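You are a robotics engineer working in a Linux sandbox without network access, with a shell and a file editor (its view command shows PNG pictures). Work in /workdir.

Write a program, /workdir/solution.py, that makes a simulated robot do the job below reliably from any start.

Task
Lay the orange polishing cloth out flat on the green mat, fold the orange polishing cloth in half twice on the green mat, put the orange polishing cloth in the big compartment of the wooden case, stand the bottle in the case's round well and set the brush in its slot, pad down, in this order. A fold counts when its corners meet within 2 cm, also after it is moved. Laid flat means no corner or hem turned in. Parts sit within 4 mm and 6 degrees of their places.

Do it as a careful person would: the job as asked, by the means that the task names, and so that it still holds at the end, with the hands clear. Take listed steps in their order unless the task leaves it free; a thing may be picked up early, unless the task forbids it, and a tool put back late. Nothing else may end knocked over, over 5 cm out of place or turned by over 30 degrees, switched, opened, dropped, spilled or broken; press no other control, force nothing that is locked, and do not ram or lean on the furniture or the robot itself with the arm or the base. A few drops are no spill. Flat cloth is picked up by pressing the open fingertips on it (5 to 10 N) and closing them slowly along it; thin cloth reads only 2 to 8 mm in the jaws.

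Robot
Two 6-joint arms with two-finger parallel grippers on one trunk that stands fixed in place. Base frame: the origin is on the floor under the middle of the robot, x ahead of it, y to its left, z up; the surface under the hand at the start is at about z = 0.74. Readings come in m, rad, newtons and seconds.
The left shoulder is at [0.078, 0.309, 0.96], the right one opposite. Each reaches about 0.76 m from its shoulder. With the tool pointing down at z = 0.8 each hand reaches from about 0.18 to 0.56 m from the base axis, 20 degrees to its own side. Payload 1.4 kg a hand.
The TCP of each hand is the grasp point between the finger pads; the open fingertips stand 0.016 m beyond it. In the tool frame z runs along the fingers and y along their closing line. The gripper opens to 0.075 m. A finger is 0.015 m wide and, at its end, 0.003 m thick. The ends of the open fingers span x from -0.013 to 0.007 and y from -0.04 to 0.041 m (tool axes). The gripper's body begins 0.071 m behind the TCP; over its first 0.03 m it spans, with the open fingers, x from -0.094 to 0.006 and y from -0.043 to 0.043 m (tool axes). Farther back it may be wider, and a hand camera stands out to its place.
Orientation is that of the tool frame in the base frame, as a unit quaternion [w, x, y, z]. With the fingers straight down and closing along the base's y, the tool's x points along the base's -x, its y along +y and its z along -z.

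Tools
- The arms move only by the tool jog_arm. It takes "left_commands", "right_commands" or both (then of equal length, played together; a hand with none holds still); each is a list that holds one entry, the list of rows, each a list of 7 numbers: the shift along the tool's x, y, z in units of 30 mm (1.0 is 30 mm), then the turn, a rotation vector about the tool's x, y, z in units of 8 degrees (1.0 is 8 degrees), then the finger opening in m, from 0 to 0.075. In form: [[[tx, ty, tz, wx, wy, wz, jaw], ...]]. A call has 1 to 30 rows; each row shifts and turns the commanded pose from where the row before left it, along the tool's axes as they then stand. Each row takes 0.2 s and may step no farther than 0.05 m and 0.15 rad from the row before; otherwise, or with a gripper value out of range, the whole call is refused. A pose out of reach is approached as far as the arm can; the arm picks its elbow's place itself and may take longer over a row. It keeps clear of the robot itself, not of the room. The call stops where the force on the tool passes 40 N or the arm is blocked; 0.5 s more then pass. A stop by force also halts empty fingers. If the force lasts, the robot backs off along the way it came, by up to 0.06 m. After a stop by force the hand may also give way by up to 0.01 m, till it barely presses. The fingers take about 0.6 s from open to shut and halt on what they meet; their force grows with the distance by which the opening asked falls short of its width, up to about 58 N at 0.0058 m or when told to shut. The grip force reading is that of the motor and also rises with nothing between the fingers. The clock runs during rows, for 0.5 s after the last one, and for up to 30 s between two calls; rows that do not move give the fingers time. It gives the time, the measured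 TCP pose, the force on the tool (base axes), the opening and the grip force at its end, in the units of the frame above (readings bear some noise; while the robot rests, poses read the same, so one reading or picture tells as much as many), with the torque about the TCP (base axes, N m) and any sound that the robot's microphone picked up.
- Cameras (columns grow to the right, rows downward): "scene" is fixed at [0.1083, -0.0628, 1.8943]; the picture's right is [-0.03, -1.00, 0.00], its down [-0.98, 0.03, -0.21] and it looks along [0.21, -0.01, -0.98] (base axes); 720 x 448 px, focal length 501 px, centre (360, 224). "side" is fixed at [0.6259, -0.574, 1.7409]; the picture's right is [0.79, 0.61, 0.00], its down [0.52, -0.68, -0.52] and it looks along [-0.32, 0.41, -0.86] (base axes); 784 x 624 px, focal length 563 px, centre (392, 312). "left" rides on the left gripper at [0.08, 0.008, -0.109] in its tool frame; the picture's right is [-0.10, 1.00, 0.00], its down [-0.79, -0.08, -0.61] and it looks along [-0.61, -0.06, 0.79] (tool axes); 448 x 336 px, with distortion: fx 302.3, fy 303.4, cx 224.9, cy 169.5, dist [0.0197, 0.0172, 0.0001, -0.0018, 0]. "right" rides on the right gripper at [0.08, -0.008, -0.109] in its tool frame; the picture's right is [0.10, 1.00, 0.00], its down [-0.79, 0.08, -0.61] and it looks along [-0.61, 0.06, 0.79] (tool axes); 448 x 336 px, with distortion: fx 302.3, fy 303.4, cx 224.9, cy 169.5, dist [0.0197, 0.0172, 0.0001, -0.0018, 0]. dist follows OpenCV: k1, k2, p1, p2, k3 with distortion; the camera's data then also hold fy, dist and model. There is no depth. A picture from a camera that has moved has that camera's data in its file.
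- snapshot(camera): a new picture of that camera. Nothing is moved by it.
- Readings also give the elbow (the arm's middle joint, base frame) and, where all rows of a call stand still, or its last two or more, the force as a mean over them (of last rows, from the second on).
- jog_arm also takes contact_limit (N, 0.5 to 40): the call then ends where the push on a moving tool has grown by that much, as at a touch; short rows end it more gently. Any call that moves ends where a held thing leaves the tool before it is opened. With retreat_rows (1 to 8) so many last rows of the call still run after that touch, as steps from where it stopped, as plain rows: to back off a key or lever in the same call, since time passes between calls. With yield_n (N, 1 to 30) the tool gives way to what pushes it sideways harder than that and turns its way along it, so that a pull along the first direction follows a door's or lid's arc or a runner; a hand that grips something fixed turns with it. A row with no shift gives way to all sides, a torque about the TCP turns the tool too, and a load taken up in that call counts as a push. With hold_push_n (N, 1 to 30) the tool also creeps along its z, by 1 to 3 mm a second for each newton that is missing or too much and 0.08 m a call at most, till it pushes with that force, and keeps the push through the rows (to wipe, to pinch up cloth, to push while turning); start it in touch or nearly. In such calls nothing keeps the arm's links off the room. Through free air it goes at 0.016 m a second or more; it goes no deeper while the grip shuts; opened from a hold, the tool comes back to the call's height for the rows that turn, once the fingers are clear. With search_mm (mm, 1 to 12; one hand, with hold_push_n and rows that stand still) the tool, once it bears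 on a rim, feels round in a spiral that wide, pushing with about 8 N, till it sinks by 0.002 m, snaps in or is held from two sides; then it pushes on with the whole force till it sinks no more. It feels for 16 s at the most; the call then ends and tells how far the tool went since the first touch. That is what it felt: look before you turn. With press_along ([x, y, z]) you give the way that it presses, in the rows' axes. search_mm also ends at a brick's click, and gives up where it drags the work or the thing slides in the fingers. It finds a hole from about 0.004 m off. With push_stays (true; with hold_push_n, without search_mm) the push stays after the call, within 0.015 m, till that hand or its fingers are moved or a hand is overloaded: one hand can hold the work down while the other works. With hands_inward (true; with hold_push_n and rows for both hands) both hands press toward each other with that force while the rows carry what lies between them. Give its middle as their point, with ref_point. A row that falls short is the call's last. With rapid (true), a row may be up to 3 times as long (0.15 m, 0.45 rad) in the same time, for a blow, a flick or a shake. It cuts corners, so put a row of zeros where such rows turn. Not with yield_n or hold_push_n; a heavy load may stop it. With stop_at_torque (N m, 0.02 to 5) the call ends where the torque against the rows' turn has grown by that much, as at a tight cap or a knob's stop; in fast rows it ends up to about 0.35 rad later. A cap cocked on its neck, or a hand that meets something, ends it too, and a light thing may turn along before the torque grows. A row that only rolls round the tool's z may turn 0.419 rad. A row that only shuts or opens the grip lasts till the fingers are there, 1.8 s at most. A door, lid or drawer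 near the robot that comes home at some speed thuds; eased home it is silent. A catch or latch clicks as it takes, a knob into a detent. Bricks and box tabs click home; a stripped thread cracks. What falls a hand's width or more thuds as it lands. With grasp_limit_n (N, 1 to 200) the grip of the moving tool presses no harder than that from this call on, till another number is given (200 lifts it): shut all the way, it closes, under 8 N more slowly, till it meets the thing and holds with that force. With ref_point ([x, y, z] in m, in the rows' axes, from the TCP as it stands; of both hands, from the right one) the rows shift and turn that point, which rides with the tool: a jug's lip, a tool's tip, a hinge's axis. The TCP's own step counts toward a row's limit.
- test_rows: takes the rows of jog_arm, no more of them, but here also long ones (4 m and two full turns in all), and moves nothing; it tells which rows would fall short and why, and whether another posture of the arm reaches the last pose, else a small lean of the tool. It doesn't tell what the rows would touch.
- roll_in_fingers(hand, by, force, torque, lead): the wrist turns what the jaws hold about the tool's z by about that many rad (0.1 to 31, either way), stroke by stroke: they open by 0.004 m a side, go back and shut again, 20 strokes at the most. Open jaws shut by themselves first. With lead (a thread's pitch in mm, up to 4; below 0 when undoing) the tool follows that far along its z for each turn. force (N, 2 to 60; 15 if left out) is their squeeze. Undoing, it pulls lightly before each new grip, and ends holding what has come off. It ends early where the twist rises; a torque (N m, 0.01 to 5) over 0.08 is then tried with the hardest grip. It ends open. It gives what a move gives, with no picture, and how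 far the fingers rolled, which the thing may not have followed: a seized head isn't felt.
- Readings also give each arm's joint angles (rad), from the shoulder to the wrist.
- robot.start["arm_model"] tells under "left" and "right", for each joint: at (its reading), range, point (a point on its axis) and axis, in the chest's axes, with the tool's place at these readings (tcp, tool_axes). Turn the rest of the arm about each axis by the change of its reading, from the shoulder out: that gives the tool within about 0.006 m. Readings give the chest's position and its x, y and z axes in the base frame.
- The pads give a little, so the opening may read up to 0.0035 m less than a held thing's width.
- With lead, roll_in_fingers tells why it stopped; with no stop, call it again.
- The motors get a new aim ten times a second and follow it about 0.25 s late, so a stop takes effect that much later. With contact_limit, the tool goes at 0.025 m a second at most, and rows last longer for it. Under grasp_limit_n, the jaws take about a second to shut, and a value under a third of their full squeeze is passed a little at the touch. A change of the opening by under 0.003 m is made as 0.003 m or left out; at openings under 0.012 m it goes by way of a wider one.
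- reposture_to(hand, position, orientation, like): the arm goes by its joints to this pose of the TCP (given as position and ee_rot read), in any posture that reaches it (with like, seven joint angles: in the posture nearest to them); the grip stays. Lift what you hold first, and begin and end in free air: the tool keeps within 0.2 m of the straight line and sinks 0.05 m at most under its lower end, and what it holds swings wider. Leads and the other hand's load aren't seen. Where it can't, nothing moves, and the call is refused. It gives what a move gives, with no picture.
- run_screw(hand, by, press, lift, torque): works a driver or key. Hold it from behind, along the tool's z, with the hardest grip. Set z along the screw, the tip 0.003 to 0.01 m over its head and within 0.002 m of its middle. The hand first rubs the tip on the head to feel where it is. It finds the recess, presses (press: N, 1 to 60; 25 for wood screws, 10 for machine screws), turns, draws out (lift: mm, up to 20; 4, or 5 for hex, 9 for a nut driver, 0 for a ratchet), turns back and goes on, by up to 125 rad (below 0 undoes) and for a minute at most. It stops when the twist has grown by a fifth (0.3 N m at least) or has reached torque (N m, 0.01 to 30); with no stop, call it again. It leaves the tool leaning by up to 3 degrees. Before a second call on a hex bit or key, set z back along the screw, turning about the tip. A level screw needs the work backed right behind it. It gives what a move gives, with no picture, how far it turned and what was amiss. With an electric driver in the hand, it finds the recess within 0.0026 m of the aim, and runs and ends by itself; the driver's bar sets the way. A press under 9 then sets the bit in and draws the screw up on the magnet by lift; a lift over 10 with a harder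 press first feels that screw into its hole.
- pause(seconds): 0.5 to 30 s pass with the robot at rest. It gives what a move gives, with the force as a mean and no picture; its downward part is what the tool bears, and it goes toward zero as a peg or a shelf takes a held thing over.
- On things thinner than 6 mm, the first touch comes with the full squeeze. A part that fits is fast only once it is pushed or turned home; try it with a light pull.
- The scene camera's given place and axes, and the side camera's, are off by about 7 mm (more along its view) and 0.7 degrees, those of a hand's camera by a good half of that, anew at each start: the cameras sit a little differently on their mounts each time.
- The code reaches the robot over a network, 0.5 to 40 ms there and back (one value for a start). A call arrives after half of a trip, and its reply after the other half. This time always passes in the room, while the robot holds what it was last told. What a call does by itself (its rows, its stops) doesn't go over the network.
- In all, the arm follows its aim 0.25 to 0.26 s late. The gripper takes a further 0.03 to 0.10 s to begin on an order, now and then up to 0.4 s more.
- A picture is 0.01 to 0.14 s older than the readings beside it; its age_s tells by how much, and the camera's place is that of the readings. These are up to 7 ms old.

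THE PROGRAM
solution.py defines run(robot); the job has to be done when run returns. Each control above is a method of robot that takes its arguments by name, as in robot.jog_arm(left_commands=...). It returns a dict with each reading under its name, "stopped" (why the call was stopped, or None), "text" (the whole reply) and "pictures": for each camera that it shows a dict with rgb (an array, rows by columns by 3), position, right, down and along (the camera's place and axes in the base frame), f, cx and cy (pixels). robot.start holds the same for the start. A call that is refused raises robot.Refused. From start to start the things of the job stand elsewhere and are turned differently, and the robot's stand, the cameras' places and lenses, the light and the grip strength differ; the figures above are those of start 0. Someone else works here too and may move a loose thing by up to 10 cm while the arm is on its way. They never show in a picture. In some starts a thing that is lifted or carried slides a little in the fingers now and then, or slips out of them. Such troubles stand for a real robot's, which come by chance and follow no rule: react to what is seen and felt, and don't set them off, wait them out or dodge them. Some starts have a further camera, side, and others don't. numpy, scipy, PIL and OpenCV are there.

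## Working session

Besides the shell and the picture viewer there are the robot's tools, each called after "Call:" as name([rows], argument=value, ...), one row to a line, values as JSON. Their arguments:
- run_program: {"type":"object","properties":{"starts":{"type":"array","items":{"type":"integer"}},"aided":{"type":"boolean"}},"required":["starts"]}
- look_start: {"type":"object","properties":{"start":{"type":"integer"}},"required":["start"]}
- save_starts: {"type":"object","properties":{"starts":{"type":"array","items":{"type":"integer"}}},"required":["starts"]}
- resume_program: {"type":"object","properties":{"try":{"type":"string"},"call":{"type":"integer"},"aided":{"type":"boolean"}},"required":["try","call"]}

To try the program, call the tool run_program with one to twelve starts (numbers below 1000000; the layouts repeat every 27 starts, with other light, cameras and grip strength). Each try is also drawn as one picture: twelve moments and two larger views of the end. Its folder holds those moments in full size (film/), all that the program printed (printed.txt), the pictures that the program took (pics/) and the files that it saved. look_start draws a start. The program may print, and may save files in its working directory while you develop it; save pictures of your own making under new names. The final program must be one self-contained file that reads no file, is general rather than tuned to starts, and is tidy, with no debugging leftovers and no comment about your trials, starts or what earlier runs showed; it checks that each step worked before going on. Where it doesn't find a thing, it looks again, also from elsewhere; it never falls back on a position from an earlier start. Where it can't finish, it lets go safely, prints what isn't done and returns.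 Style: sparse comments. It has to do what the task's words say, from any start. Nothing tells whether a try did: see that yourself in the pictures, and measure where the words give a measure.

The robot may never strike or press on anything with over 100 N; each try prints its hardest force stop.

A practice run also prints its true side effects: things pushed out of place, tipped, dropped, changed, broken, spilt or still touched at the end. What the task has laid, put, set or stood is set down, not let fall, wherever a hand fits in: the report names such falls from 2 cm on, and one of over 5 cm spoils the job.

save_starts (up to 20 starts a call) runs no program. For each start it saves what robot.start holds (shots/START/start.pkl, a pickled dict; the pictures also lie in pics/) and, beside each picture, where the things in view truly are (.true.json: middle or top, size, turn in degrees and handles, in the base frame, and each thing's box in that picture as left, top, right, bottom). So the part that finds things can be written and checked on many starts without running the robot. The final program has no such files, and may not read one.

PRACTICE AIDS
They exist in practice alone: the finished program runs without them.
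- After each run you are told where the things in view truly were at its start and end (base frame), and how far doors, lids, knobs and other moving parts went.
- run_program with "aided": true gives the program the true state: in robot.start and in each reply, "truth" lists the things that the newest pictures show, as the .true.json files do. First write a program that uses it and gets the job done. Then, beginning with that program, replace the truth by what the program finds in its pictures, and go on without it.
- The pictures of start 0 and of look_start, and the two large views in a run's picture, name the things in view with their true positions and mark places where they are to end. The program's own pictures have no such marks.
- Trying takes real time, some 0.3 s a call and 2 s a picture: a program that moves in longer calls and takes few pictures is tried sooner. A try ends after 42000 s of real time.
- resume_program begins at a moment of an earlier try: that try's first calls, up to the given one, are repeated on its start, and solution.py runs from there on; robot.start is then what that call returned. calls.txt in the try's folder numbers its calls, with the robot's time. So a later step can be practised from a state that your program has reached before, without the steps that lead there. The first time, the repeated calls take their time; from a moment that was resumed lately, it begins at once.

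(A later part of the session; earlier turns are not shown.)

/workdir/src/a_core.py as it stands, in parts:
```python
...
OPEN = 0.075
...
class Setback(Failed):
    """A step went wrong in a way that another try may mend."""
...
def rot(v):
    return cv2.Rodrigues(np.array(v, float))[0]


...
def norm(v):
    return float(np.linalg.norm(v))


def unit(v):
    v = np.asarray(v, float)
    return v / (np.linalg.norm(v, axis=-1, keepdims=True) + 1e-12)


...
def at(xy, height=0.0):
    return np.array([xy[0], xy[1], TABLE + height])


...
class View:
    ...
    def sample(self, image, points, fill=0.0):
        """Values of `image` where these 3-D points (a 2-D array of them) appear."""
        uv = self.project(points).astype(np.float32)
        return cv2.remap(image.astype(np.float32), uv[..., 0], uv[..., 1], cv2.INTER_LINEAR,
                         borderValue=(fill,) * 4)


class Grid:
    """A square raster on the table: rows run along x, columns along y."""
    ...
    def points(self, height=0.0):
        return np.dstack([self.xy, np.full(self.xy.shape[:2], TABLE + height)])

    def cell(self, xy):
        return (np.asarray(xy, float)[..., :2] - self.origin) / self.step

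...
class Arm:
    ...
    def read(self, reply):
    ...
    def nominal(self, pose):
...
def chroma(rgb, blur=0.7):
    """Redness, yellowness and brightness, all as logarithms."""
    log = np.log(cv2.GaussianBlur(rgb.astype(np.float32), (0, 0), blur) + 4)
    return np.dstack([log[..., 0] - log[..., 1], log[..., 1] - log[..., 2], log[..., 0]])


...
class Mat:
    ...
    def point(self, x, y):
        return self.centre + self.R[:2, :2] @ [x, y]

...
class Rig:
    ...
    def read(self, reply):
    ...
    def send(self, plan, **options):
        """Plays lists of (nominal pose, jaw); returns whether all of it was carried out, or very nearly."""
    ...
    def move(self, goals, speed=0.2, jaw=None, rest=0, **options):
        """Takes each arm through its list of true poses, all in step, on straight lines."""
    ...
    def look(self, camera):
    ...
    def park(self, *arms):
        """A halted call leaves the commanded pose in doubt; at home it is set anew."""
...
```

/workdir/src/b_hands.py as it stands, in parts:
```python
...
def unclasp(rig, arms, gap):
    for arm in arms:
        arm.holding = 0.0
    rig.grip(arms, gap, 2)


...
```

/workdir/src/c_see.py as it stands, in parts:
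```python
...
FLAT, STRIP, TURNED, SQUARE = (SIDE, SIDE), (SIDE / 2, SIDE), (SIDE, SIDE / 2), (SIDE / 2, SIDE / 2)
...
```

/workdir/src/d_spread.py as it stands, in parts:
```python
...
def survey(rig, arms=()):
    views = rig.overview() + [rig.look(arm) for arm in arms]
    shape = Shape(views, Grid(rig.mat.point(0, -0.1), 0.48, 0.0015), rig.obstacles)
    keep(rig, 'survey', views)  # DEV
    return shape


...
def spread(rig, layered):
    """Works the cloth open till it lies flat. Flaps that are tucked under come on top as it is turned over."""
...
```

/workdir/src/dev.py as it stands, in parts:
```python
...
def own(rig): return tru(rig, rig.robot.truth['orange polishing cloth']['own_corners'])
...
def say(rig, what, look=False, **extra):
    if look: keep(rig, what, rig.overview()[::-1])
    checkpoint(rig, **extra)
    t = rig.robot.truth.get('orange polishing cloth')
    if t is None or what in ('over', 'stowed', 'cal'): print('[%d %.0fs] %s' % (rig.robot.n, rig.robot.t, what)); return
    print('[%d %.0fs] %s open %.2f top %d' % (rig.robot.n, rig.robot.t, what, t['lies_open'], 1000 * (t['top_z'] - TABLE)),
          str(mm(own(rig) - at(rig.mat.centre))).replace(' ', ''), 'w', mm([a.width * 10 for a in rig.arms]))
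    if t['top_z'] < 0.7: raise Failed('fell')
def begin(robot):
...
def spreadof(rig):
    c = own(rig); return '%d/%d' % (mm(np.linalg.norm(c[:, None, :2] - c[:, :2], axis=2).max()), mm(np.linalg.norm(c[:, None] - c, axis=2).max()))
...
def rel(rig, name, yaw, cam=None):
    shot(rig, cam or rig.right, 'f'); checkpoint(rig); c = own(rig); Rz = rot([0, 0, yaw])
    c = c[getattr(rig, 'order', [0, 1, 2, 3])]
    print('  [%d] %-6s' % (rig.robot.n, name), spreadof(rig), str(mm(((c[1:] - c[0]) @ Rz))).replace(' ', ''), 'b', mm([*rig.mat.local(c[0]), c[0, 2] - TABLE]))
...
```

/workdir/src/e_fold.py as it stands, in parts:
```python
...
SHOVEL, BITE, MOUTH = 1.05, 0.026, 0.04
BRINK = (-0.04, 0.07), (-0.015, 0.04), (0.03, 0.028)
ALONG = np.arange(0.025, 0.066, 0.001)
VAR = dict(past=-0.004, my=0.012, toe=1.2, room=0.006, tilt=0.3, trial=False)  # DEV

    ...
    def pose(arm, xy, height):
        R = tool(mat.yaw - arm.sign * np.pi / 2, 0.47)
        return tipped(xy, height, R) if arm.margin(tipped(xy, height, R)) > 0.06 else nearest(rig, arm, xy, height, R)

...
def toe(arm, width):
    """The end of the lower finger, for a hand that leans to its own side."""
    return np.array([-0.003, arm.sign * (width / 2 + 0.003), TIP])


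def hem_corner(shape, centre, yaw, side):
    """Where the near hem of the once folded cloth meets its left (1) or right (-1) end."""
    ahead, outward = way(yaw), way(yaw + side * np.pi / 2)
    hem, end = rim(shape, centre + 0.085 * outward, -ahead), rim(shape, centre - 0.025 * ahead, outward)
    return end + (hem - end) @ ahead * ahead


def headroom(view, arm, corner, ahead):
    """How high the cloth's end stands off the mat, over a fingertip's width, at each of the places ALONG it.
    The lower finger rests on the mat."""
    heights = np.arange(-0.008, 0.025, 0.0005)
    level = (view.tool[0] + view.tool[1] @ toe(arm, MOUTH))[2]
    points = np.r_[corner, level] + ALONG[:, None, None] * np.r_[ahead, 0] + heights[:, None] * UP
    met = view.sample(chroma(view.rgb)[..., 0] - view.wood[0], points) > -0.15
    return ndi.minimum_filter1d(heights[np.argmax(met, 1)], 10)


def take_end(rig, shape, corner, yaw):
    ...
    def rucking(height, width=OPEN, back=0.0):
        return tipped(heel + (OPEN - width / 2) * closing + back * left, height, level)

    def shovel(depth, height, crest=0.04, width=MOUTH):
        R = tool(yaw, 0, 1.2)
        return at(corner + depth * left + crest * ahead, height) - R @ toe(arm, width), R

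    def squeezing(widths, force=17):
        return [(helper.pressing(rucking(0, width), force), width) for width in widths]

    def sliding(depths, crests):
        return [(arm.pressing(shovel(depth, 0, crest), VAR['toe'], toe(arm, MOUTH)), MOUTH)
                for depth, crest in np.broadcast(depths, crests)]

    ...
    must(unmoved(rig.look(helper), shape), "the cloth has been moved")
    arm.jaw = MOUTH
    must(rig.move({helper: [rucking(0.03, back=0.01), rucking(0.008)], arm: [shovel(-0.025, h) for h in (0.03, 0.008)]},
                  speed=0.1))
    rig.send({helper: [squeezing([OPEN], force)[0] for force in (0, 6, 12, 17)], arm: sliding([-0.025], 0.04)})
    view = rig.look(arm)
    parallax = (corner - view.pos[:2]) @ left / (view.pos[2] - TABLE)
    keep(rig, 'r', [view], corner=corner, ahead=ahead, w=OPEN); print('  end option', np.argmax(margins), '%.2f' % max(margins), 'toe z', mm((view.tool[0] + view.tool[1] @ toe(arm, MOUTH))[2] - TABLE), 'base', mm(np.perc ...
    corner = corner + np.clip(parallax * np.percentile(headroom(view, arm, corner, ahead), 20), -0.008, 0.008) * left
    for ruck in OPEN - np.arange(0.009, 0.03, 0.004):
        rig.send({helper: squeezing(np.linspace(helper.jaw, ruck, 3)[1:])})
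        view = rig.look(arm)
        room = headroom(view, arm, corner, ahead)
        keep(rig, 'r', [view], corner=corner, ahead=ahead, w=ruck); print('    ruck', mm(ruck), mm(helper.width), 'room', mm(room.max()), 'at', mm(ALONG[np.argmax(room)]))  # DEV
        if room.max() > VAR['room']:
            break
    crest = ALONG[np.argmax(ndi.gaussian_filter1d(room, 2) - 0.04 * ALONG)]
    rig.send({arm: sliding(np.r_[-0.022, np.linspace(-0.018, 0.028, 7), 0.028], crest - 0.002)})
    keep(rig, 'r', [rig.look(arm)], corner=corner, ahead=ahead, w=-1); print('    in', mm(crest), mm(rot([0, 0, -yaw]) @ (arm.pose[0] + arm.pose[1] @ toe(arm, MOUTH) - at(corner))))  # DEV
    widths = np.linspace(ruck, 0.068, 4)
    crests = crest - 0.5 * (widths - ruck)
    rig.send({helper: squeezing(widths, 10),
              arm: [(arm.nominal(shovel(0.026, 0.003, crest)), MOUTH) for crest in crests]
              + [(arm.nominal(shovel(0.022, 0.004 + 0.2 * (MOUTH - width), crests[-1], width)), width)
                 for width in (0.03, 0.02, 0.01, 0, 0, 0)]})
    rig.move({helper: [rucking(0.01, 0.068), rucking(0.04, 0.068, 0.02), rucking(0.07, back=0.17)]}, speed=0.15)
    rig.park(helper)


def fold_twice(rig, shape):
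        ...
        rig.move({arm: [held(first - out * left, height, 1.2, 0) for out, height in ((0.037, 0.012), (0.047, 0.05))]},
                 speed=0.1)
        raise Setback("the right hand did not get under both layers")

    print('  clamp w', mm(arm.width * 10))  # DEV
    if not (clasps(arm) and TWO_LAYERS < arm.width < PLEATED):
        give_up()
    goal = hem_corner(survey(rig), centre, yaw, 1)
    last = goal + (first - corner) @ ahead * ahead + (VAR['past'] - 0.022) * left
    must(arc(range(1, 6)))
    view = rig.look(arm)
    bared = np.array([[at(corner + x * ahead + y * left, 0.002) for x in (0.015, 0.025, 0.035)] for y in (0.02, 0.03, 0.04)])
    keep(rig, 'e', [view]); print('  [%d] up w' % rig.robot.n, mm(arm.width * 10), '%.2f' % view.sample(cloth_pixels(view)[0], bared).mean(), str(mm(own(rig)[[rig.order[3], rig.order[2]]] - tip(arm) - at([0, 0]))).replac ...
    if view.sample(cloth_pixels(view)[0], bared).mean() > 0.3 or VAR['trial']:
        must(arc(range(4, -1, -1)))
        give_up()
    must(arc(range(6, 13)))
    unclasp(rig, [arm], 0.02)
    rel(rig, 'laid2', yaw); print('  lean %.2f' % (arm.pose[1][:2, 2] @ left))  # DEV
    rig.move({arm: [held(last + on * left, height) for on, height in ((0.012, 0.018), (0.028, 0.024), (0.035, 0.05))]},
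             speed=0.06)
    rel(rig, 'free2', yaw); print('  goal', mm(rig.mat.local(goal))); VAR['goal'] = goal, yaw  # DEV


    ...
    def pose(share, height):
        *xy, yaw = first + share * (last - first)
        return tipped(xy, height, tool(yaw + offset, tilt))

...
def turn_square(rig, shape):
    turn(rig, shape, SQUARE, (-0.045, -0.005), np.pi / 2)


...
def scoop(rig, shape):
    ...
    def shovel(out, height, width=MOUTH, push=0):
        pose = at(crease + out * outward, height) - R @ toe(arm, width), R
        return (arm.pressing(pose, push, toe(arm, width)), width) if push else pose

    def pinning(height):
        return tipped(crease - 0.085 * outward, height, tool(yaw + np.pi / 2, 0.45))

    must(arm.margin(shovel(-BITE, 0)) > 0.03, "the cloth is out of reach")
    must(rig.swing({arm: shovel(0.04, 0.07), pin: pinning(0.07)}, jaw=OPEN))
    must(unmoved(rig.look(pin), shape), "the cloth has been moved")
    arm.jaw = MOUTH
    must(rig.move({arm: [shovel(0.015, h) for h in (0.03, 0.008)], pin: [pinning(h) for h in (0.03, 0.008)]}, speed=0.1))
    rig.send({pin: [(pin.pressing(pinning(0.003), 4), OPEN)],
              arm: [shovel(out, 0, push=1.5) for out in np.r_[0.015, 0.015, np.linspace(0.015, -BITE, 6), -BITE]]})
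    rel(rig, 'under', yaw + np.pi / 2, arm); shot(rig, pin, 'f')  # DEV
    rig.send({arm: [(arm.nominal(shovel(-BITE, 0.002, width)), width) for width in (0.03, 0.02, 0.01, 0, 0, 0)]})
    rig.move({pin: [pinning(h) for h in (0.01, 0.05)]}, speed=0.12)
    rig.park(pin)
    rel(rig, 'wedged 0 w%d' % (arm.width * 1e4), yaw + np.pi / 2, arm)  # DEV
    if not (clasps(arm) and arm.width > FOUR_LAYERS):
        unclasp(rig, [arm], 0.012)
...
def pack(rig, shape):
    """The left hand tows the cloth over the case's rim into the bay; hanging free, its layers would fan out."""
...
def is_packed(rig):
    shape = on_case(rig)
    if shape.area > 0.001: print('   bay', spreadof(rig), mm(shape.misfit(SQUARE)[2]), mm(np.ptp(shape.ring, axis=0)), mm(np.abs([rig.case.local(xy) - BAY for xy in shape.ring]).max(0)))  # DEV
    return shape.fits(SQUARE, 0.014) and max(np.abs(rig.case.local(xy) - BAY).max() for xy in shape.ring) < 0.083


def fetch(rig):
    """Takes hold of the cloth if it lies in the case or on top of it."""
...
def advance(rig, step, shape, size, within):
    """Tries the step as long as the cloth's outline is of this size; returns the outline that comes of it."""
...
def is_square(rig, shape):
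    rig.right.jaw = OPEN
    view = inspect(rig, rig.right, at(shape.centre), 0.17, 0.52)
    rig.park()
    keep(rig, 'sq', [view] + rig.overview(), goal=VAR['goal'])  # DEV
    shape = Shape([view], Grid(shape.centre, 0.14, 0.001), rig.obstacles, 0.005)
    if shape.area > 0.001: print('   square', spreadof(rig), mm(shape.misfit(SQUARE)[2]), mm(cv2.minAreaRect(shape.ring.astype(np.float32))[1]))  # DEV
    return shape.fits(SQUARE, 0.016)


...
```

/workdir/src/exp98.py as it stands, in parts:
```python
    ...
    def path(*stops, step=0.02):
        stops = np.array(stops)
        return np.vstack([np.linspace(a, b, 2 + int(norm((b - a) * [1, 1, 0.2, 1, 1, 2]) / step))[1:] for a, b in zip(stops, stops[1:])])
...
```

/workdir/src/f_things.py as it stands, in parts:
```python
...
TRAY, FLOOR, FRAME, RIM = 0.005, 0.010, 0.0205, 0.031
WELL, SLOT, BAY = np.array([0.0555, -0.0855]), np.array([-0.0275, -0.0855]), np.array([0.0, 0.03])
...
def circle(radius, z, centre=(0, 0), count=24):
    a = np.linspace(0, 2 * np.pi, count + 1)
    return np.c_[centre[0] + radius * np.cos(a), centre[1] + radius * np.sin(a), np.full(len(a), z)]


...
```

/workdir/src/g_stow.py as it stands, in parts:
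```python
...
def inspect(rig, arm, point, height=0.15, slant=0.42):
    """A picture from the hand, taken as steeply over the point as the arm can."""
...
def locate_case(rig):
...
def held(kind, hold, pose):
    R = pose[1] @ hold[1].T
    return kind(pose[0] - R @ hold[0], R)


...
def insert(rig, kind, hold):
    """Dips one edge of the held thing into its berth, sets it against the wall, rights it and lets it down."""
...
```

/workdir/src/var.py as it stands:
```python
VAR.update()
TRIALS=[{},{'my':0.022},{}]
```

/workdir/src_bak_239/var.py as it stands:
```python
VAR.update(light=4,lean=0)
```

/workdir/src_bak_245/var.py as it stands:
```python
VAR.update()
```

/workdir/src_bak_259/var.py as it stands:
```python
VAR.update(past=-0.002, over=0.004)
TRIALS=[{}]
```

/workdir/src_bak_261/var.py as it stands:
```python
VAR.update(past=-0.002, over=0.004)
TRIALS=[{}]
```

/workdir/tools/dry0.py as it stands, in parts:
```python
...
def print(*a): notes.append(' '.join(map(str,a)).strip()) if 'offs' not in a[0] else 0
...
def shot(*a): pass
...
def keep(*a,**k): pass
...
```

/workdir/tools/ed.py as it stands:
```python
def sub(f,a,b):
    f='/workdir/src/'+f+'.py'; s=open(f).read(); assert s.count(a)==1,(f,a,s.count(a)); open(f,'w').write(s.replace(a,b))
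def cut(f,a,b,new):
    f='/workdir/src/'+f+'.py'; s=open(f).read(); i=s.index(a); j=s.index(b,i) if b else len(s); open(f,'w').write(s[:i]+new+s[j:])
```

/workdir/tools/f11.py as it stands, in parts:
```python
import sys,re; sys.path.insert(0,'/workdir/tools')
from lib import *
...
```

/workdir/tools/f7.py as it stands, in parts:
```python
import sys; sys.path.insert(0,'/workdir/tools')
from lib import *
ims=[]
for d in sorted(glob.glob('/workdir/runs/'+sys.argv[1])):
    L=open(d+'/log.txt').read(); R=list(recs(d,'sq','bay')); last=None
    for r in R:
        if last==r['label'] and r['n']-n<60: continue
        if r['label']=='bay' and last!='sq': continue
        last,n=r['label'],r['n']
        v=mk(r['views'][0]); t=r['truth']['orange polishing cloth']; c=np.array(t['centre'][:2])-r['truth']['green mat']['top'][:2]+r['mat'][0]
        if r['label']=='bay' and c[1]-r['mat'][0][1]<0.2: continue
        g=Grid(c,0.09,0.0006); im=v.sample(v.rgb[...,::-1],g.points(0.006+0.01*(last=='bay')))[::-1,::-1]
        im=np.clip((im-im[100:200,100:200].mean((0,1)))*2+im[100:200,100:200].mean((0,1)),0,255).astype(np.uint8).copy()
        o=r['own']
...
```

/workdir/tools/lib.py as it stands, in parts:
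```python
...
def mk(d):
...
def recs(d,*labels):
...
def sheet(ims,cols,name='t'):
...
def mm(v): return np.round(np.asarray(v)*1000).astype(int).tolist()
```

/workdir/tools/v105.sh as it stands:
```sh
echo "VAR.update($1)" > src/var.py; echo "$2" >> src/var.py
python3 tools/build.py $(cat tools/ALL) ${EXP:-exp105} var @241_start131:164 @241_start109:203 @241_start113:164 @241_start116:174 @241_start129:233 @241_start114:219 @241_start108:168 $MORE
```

View /workdir/view/u.png

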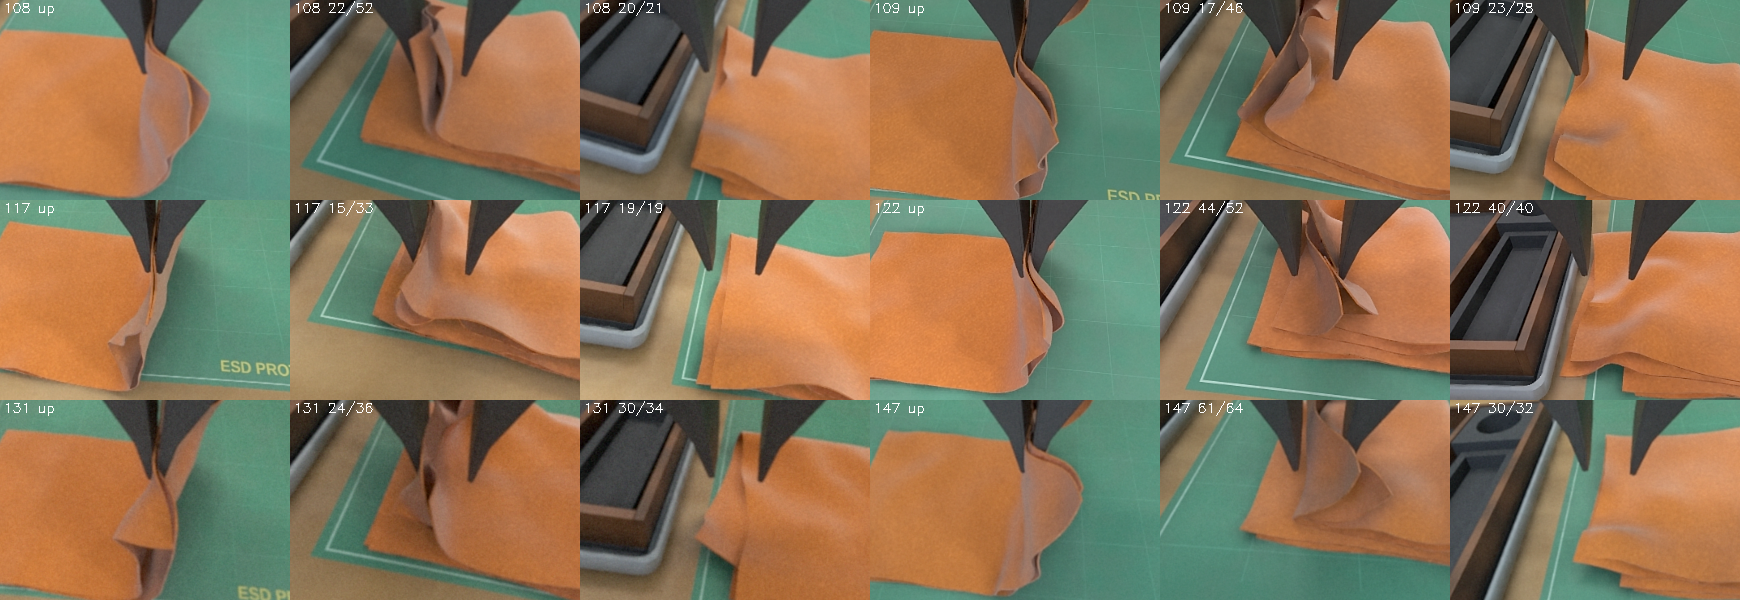

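View /workdir/view/t.png

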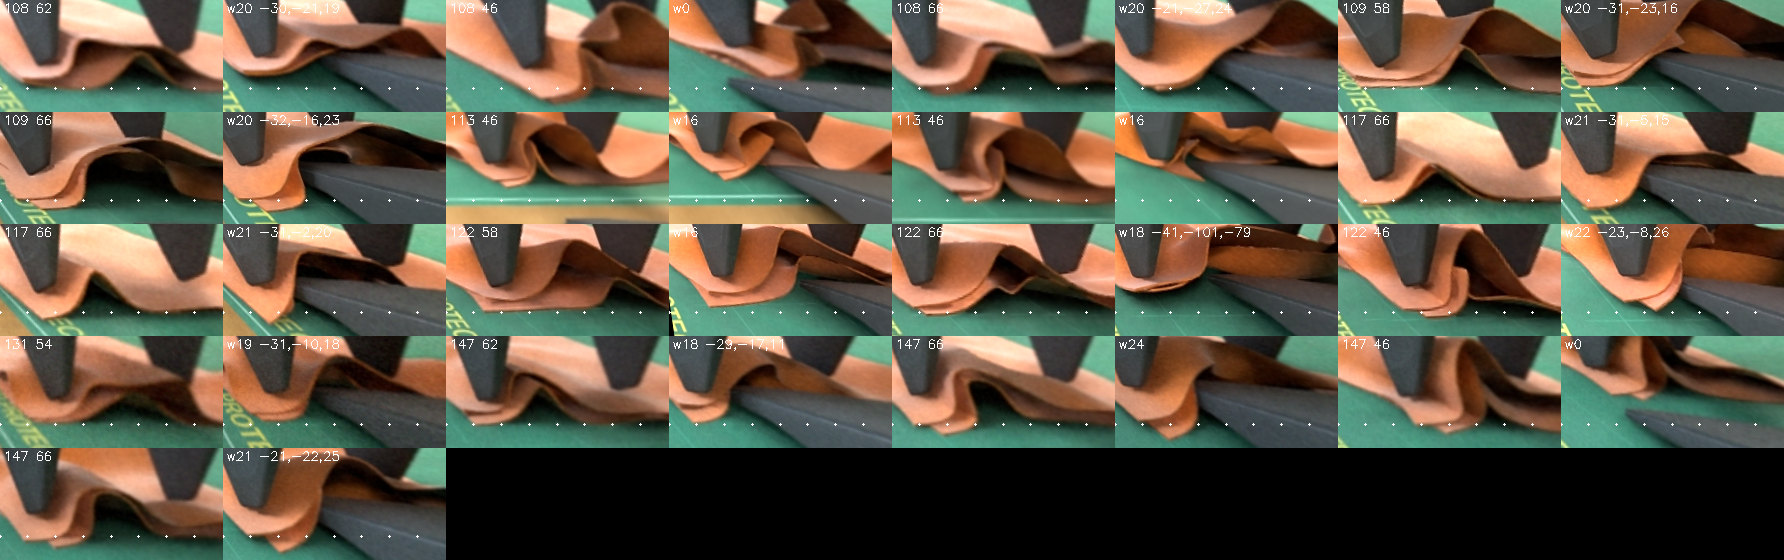

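```bash
cd /workdir; for s in 108 109 117 131 122 147; do echo == $s; grep -E "fold_once \[|fold2 \[|laid2|free2|goal|end opt" runs/263_start$s/log.txt | tail -6 | sed -e 's/ w \[.*//; s/  */ /g' | cut -c1-150; done; python3 tools/f7.py '263_*'
```

```text
== 108
[221 328s] fold2 [73, 10, 130, 70] open 0.51 top 16 [[-135,166,1],[-109,-85,7],[-106,-86,4],[-135,164,1]]
 end option 5 0.07 toe z 0 base [1, 3, 5] par 2.4
 [240] laid2 22/52 [[1,2,0],[12,-9,44],[14,-16,47]] b [-134, 163, 1]
 [242] free2 20/21 [[1,1,0],[7,18,6],[6,18,10]] b [-134, 163, 1]
 goal [-135, 166]
[247 365s] fold2 [96, 65, 128, 5] open 0.27 top 16 [[-133,164,1],[-128,182,7],[-129,181,11],[-134,163,1]]
== 109
[187 287s] fold2 [74, 12, 72, 72] open 0.51 top 17 [[-145,160,4],[-143,158,2],[-139,-95,1],[-144,-91,1]]
 end option 17 0.07 toe z 0 base [-2, 4, 6] par 2.4
 [206] laid2 17/46 [[-2,1,1],[0,-3,29],[2,-16,43]] b [-142, 159, 1]
 [208] free2 23/28 [[-1,2,0],[4,23,11],[9,21,17]] b [-143, 158, 1]
 goal [-143, 160]
[213 330s] fold2 [99, 118, 128, 8] open 0.27 top 21 [[-144,160,1],[-143,158,1],[-134,179,18],[-139,181,12]]
== 117
[176 274s] fold2 [67, 5, 128, 71] open 0.51 top 8 [[-152,-100,2],[-146,152,3],[-145,156,3],[-152,-95,1]]
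 end option 4 0.07 toe z -2 base [1, 2, 4] par 2.4
 [195] laid2 15/33 [[-2,-3,1],[-12,-9,27],[-9,-10,30]] b [-143, 154, 3]
 [197] free2 19/19 [[-2,-3,1],[-8,15,2],[-8,7,2]] b [-143, 154, 3]
 goal [-147, 156]
[202 310s] fold2 [102, 65, 62, 7] open 0.27 top 19 [[-150,169,5],[-145,151,4],[-143,154,3],[-151,161,5]]
== 131
[210 357s] fold_once [67, 5, 68, 70] open 0.51 top 8 [[-147,-89,1],[-146,162,2],[-145,163,1],[-145,-90,1]]
 end option 3 0.07 toe z 0 base [1, 1, 1] par 2.2
 [235] laid2 24/36 [[-2,-2,1],[2,-24,18],[2,-20,30]] b [-142, 162, 1]
 [237] free2 30/34 [[-2,-2,1],[19,20,17],[-2,-2,4]] b [-142, 162, 1]
 goal [-142, 159]
[242 397s] fold2 [98, 118, 125, 14] open 0.27 top 23 [[-124,181,18],[-145,159,2],[-143,161,1],[-145,159,5]]
== 122
[218 332s] fold2 [70, 6, 127, 68] open 0.51 top 15 [[-131,164,8],[-131,159,2],[-125,-93,1],[-133,-88,1]]
 end option 1 0.07 toe z 0 base [2, 4, 4] par 2.1
 [247] laid2 44/52 [[0,6,4],[0,-33,28],[3,-38,31]] b [-130, 155, 1]
 [249] free2 40/40 [[0,6,3],[8,39,0],[14,34,4]] b [-130, 155, 1]
 goal [-130, 161]
[254 382s] fold2 [94, 120, 131, 10] open 0.28 top 17 [[-130,161,4],[-130,155,1],[-116,189,5],[-122,194,1]]
== 147
[226 323s] fold2 [76, 15, 126, 60] open 0.47 top 20 [[-108,138,10],[-111,-101,3],[-104,-105,1],[-108,132,1]]
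 end option 0 0.07 toe z 0 base [2, 3, 7] par 2.2
 [245] laid2 61/64 [[-1,6,5],[4,-41,38],[8,-55,24]] b [-106, 134, 1]
 [247] free2 30/32 [[-1,6,5],[8,29,10],[8,24,11]] b [-106, 134, 1]
 goal [-108, 138]
[252 357s] fold2 [96, 124, 128, 7] open 0.28 top 18 [[-108,139,6],[-98,162,11],[-98,157,12],[-107,133,1]]
```

View /workdir/view/t.png

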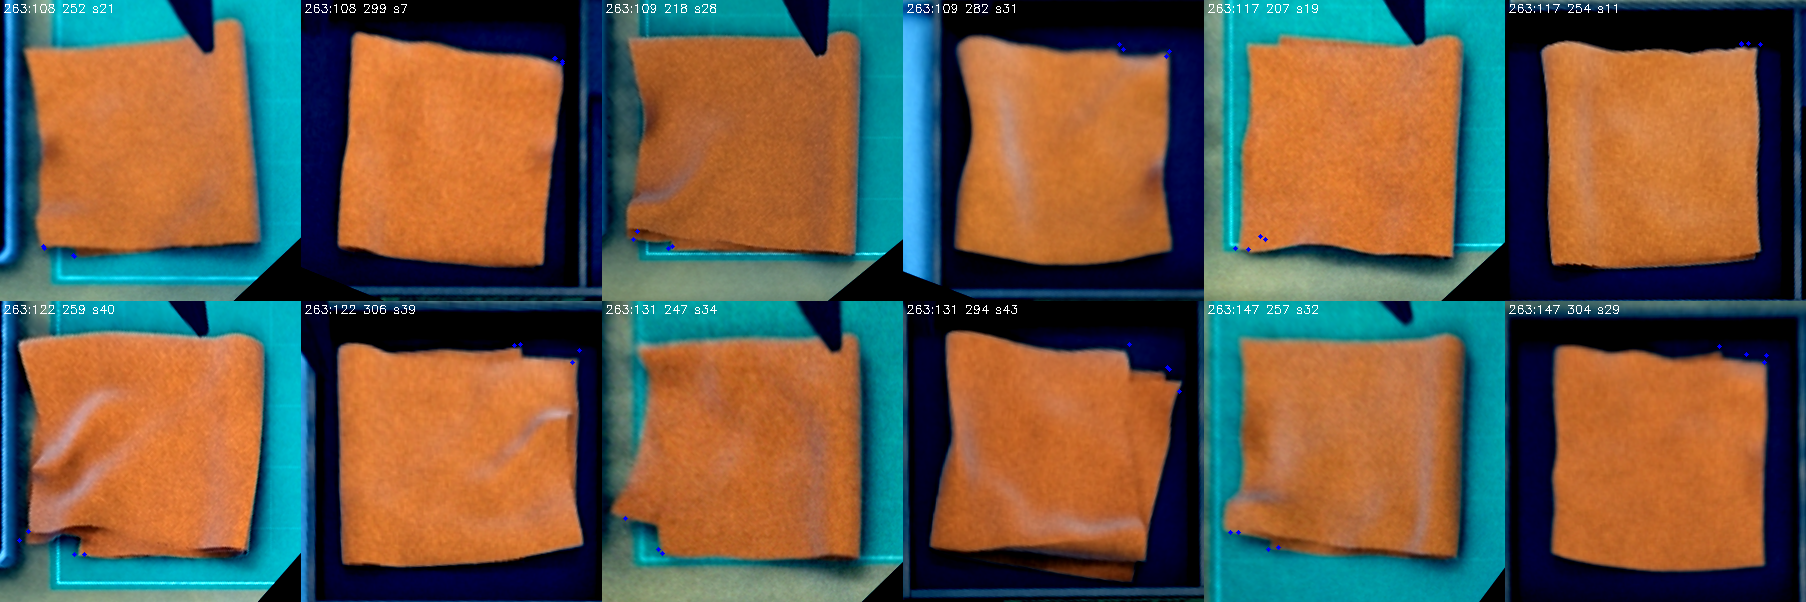

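```bash
cd /workdir && python3 - <<'E'
import sys; sys.path.insert(0,'/workdir/tools')
from lib import *
ims=[];e=[]
for d in sorted(glob.glob('/workdir/runs/263_*')):
    for r in recs(d,'bay3'):
        v=mk(r['views'][0]); o=r['own']; g=Grid(o[:,:2].mean(0)+[-0.02,0.02],0.045,0.0003)
        im=v.sample(v.rgb[...,::-1],g.points(0.014))[::-1,::-1]
        L=np.log(cv2.GaussianBlur(im[...,2].astype(np.float32),(0,0),2)+4); H=L-cv2.GaussianBlur(L,(0,0),10)
        e.append(np.repeat(np.clip(128+H*2500,0,255).astype(np.uint8)[...,None],3,2))
        im=np.clip(im*1.2,0,255).astype(np.uint8).copy()
        for p in 300-g.cell(o): cv2.circle(im,(int(p[1]),int(p[0])),2,(255,0,0),-1)
        cv2.putText(im,'%s s%d'%(r['run'],mm(np.linalg.norm(o[:,None]-o,axis=2).max())),(3,12),0,0.4,(255,255,255),1); ims.append(im)
sheet(ims+e,6)
E
```

```text
(no output)
```

View /workdir/view/t.png

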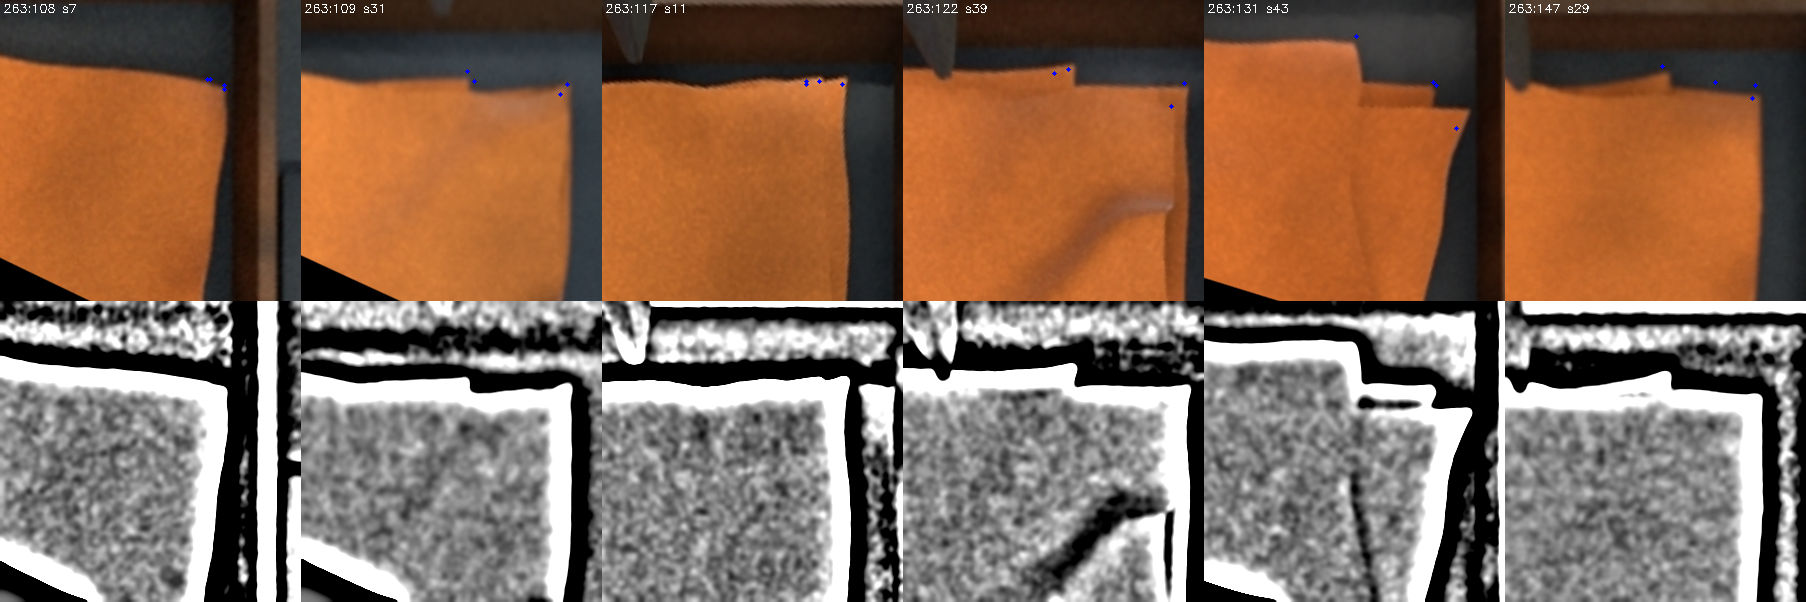

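```bash
cd /workdir && python3 - <<'E'
exec(open('tools/ed.py').read())
sub('e_fold',"ALONG = np.arange(0.025, 0.066, 0.001)","ALONG = np.arange(0.028, 0.061, 0.001)")
sub('e_fold',"past=-0.004","past=-0.016")
sub('e_fold',"""    met = view.sample(chroma(view.rgb)[..., 0] - view.wood[0], points) > -0.15
""","""    red = view.sample(chroma(view.rgb)[..., 0] - view.wood[0], points)
    met = (red > -0.15) & (np.minimum.accumulate(red, 1) < -0.25)
""")
cut('e_fold',"    corner = corner + np.clip(parallax","    rig.move({helper: [rucking(0.01, 0.068)","""    corner = corner + np.clip(parallax * (headroom(view, arm, corner, ahead).min() - 0.001), -0.008, 0.003) * left
    room = np.zeros(1)
    for ruck in OPEN - np.arange(0.009, 0.026, 0.004):
        rig.send({helper: squeezing(np.linspace(helper.jaw, ruck, 3)[1:])})
        view = rig.look(arm)
        before, room = room, headroom(view, arm, corner, ahead)
        keep(rig, 'r', [view], corner=corner, ahead=ahead, w=ruck); print('    ruck', mm(ruck), mm(helper.width), 'room', mm(room.max()), 'at', mm(ALONG[np.argmax(room)]))  # DEV
        if room.max() > 0.0057 or 0.0032 < room.max() <= before.max():
            break
    widths, steps = np.linspace(ruck, 0.069, 4), [(arm.nominal(shovel(-0.025, 0.01)), 0)]
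    if room.max() > 0.0027:
        crest = ALONG[np.argmax(ndi.gaussian_filter1d(room, 2) - 0.04 * ALONG)]
        rig.send({arm: sliding(np.r_[-0.022, np.linspace(-0.018, 0.028, 7), 0.028], crest - 0.002)})
        keep(rig, 'r', [rig.look(arm)], corner=corner, ahead=ahead, w=-1); print('    in', mm(crest), mm(rot([0, 0, -yaw]) @ (arm.pose[0] + arm.pose[1] @ toe(arm, MOUTH) - at(corner))))  # DEV
        crests = crest - 0.5 * (widths - ruck)
        steps = [(arm.nominal(shovel(0.023, 0.003, crest)), MOUTH) for crest in crests]
        steps += [(arm.nominal(shovel(0.019, 0.004 + 0.2 * (MOUTH - width), crests[-1], width)), width)
                  for width in (0.03, 0.02, 0.01, 0, 0, 0)]
    rig.send({helper: squeezing(widths, 10), arm: steps})
""")
sub('e_fold',"rucking(0.01, 0.068), rucking(0.04, 0.068, 0.02)","rucking(0.01, 0.069), rucking(0.04, 0.069, 0.02)")
sub('e_fold',"""    last = goal + (first - corner) @ ahead * ahead + (VAR['past'] - 0.022) * left
""","""    bite = (first - corner + hem_corner(shape, centre, yaw, 1) - goal) @ left
    last = goal + (first - corner) @ ahead * ahead + (VAR['past'] - bite) * left - 0.003 * ahead
    print('  bite', mm(bite))  # DEV
""")
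cut('e_fold',"    unclasp(rig, [arm], 0.02)\n    rel(rig, 'laid2'","    rel(rig, 'free2'","""    unclasp(rig, [arm], 0.007)
    sweep = (0.003, 0.019, 0.016), (0.006, 0.021, 0.025), (0.009, 0.022, 0.034), (0.014, 0.022, 0.034), (0.019, 0.022, 0.034)
    rig.send({arm: [(arm.nominal(held(last + (on + width / 2) * left, height)), width)
                    for on, height, width in (*sweep, (0.021, 0.035, 0.034), (0.021, 0.05, 0.034))]})
""")
sub('e_fold',"inspect(rig, rig.right, at(shape.centre), 0.17, 0.52)\n    rig.park()","inspect(rig, rig.right, at(shape.centre), 0.21, 0.46)\n    keep(rig, 'sqc', [inspect(rig, rig.right, at(VAR['goal'][0] + [0.01, -0.01]), 0.07, 0.48)])  # DEV\n    rig.park()")
sub('e_fold',"    rig.send({pin: [(pin.pressing","    shot(rig, arm, 'sc')  # DEV\n    rig.send({pin: [(pin.pressing")
E
cat > src/exp110.py <<'E'
def main(robot):
    global LIMIT
    LIMIT = 640
    rig = begin(robot); locate_case(rig)
    for attempt in range(9):
        LIMIT = 640
        try:
            shape = spread(rig, attempt > 0); say(rig, 'flat'); LIMIT = 820
            shape = advance(rig, fold_once, shape, FLAT, 0.012)
            shape = advance(rig, fold_twice, shape, STRIP, 0.016)
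            is_square(rig, shape)
            shape = advance(rig, turn_square, shape, SQUARE, 0.03)
            locate_case(rig); tries = []
            def pack1(rig, shape):
                tries.append(1)
                if len(tries) == 3: turn_square(rig, shape); raise Setback('turned again')
                pack(rig, shape)
            advance(rig, pack1, shape, SQUARE, 0.03)
            say(rig, 'PACKED %s %s' % (is_packed(rig), spreadof(rig)))
            c = own(rig)[:, :2].mean(0); c = c + 0.014 * unit(rig.case.point(BAY) - c)
            keep(rig, 'bay3', [inspect(rig, rig.left, at(c, FLOOR), 0.07, 0.48)], case=(rig.case.p, rig.case.R))
        except Setback as s: print('  again', s)
        if rig.robot.t > 480: break
        if not any(arm.holding for arm in rig.arms): fetch(rig)
E
cat > tools/f12.sh <<'E'
for d in runs/$1; do echo == ${d#runs/}; grep -E "\] flat|free1|end opt|    ruck|    in |clamp|bite|up w|laid2|free2|wedged|\] bay|PACKED|setback|EXC|again|square|   bay|corners" $d/log.txt | grep -v turn_square | sed -e 's/ open .*//; s/ b \[.*//; s/  */ /g; s/^ \[[0-9]*\]//; s/ruck [0-9]* [0-9]* room/r/; s/ at /@/; s/setback fold_twice the right hand.*/MISS/; s/end option.*base/base/; s/ par.*//; s/EXC.*dev limit.*/LIMIT/; s/setback pack1\? the left.*/MISS/' | tr '\n' '|'; echo; done
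E
python3 tools/build.py ALL exp110
```

```text
(no output)
```

```bash
cd /workdir && cat > src/exp111.py <<'E'
def main(robot):
    global LIMIT
    LIMIT = 9999
    rig = begin(robot)
    shape = survey(rig)
    c = own(rig); rig.order = list(np.lexsort((c[:, 2] * np.sign(c[:, 1] - c[:, 1].mean()), c[:, 1] < c[:, 1].mean())))
    shape = advance(rig, fold_twice, shape, STRIP, 0.016)
    is_square(rig, shape)
    shape = advance(rig, turn_square, shape, SQUARE, 0.03)
    locate_case(rig); LIMIT = rig.robot.t + 70
    advance(rig, pack, shape, SQUARE, 0.03)
    say(rig, 'PACKED %s %s' % (is_packed(rig), spreadof(rig)))
    c = own(rig)[:, :2].mean(0); c = c + 0.014 * unit(rig.case.point(BAY) - c)
    keep(rig, 'bay3', [inspect(rig, rig.left, at(c, FLOOR), 0.07, 0.48)], case=(rig.case.p, rig.case.R))
E
EXP=exp111 sh tools/v105.sh "" ""
```

```text
(no output)
```

Call:
resume_program(try="241_start116", call=174, aided=true)

```text
start 116: the program ran to its end; ended at 369 s after 76 calls; force stops 0; side effects: none; picture: runs/264_start116/film.png
truly, at the start (base frame, m): orange polishing cloth middle [0.462, -0.385, 0.754], its own corners [[0.44, -0.281, 0.741], [0.469, -0.356, 0.741], [0.56, -0.476, 0.741], [0.374, -0.395, 0.741]], 35% lying open; green mat top [0.425, -0.055, 0.74], turned -90.0 degrees; big compartment of the wooden case top [0.385, 0.298, 0.75], turned -90.0 degrees; cleaner bottle middle [0.453, 0.543, 0.789], turned -13.0 degrees; record brush middle [0.349, 0.432, 0.76], turned -81.0 degrees; cleaning job tray middle [0.385, 0.31, 0.747], turned -90.0 degrees; wooden case middle [0.385, 0.268, 0.758], turned -90.0 degrees
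truly, at the end (base frame, m): orange polishing cloth middle [0.394, 0.298, 0.755], its own corners [[0.333, 0.239, 0.755], [0.336, 0.242, 0.752], [0.332, 0.236, 0.751], [0.348, 0.233, 0.752]], 26% lying open; green mat top [0.425, -0.055, 0.74], turned -90.0 degrees; big compartment of the wooden case top [0.385, 0.298, 0.75], turned -90.0 degrees; cleaner bottle middle [0.453, 0.543, 0.789], turned -13.0 degrees; record brush middle [0.349, 0.432, 0.76], turned -81.0 degrees; wooden case middle [0.385, 0.268, 0.758], turned -90.0 degrees; cleaning job tray middle [0.385, 0.31, 0.747], turned -90.0 degrees; channel one fader middle [0.384, -0.697, 0.789], slid to 0.0 (shut 0.0, open 0.07); channel two fader middle [0.381, -0.728, 0.789], slid to 0.008 (shut 0.0, open 0.07); channel three fader middle [0.366, -0.755, 0.789], slid to 0.004 (shut 0.0, open 0.07); channel four fader middle [0.351, -0.781, 0.789], slid to 0.0 (shut 0.0, open 0.07); channel five fader middle [0.347, -0.812, 0.789], slid to 0.008 (shut 0.0, open 0.07)
truly, parts that move: channel one fader slides from 0 (shut) to 70 (open) mm: 0 at the start, 0 to 0 on the way, 0 at the end; channel two fader slides from 0 (shut) to 70 (open) mm: 8 at the start, 8 to 8 on the way, 8 at the end; channel three fader slides from 0 (shut) to 70 (open) mm: 4 at the start, 4 to 4 on the way, 4 at the end; channel four fader slides from 0 (shut) to 70 (open) mm: 0 at the start, 0 to 0 on the way, 0 at the end; channel five fader slides from 0 (shut) to 70 (open) mm: 8 at the start, 8 to 8 on the way, 8 at the end
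```

```bash
cd /workdir; sh tools/f12.sh '264_*'; grep -E "turned|under" runs/264_start116/log.txt; python3 - <<'E'
import sys; sys.path.insert(0,'/workdir/tools')
from lib import *
ims=[]
for r in recs('/workdir/runs/264_start116','sq','sqc','sc','f','bay','bay3'):
    im=mk(r['views'][0]).rgb[::-1,::-1,::-1].copy(); cv2.putText(im,'%s %d'%(r['label'],r['n']),(3,12),0,0.45,(255,255,255),1); ims.append(im[90:,50:400])
sheet(ims,5)
E
```

```text
== 264_start116
 base [3, 3, 3]| r 6@36| in 35 [36, 21, -1]| clamp w 20| bite 23| up w 20 0.00 [[-33,-1,10],[-34,4,18]]| free2 24/24 [[1,-6,1],[2,-2,1],[-8,-23,0]]| square 24/24 5 [134, 132]| wedged 0 w31 26/26 [[1,-6,1],[-5,-4,4],[-13,-23,1]]| bay 16/16 [[6,-3,1],[3,0,4],[-2,-15,1]]| bay 16/16 5 [135, 136] [78, 70]|[248 367s] PACKED True 16/16|
  [217] turned 28/28 [[6,2,1],[4,-3,1],[25,-12,1]] b [-111, -63, 1]
  [232] under  27/27 [[1,-6,1],[-5,-5,4],[-13,-24,0]] b [-111, -63, 1]
```

View /workdir/view/t.png

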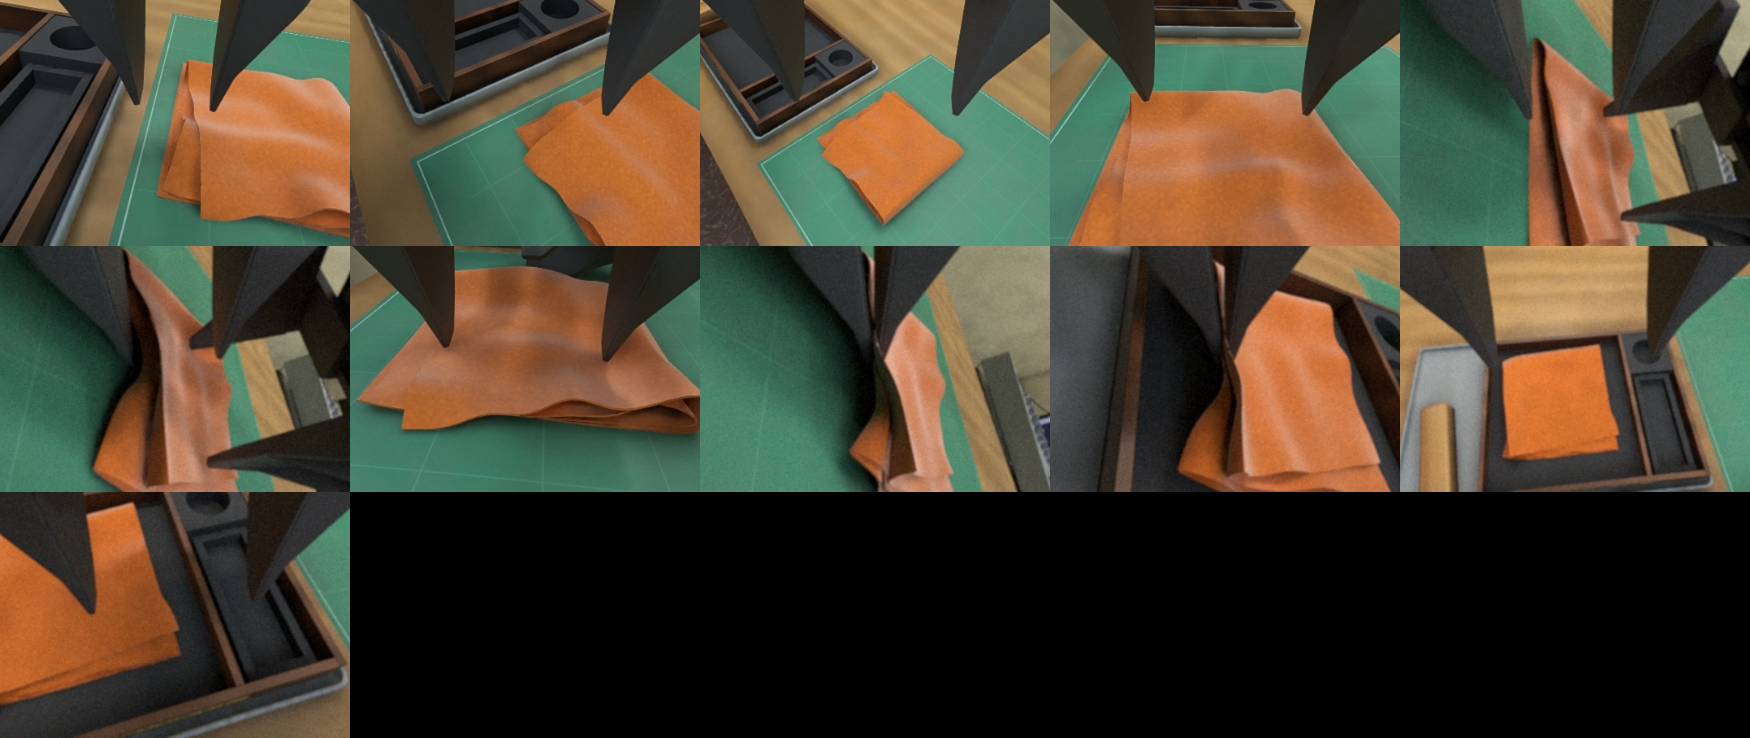

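```bash
cd /workdir && python3 - <<'E'
exec(open('tools/ed.py').read())
sub('e_fold',"past=-0.016","past=-0.006")
sub('e_fold'," * left - 0.003 * ahead\n"," * left\n")
E
python3 tools/build.py ALL exp110
```

```text
(no output)
```

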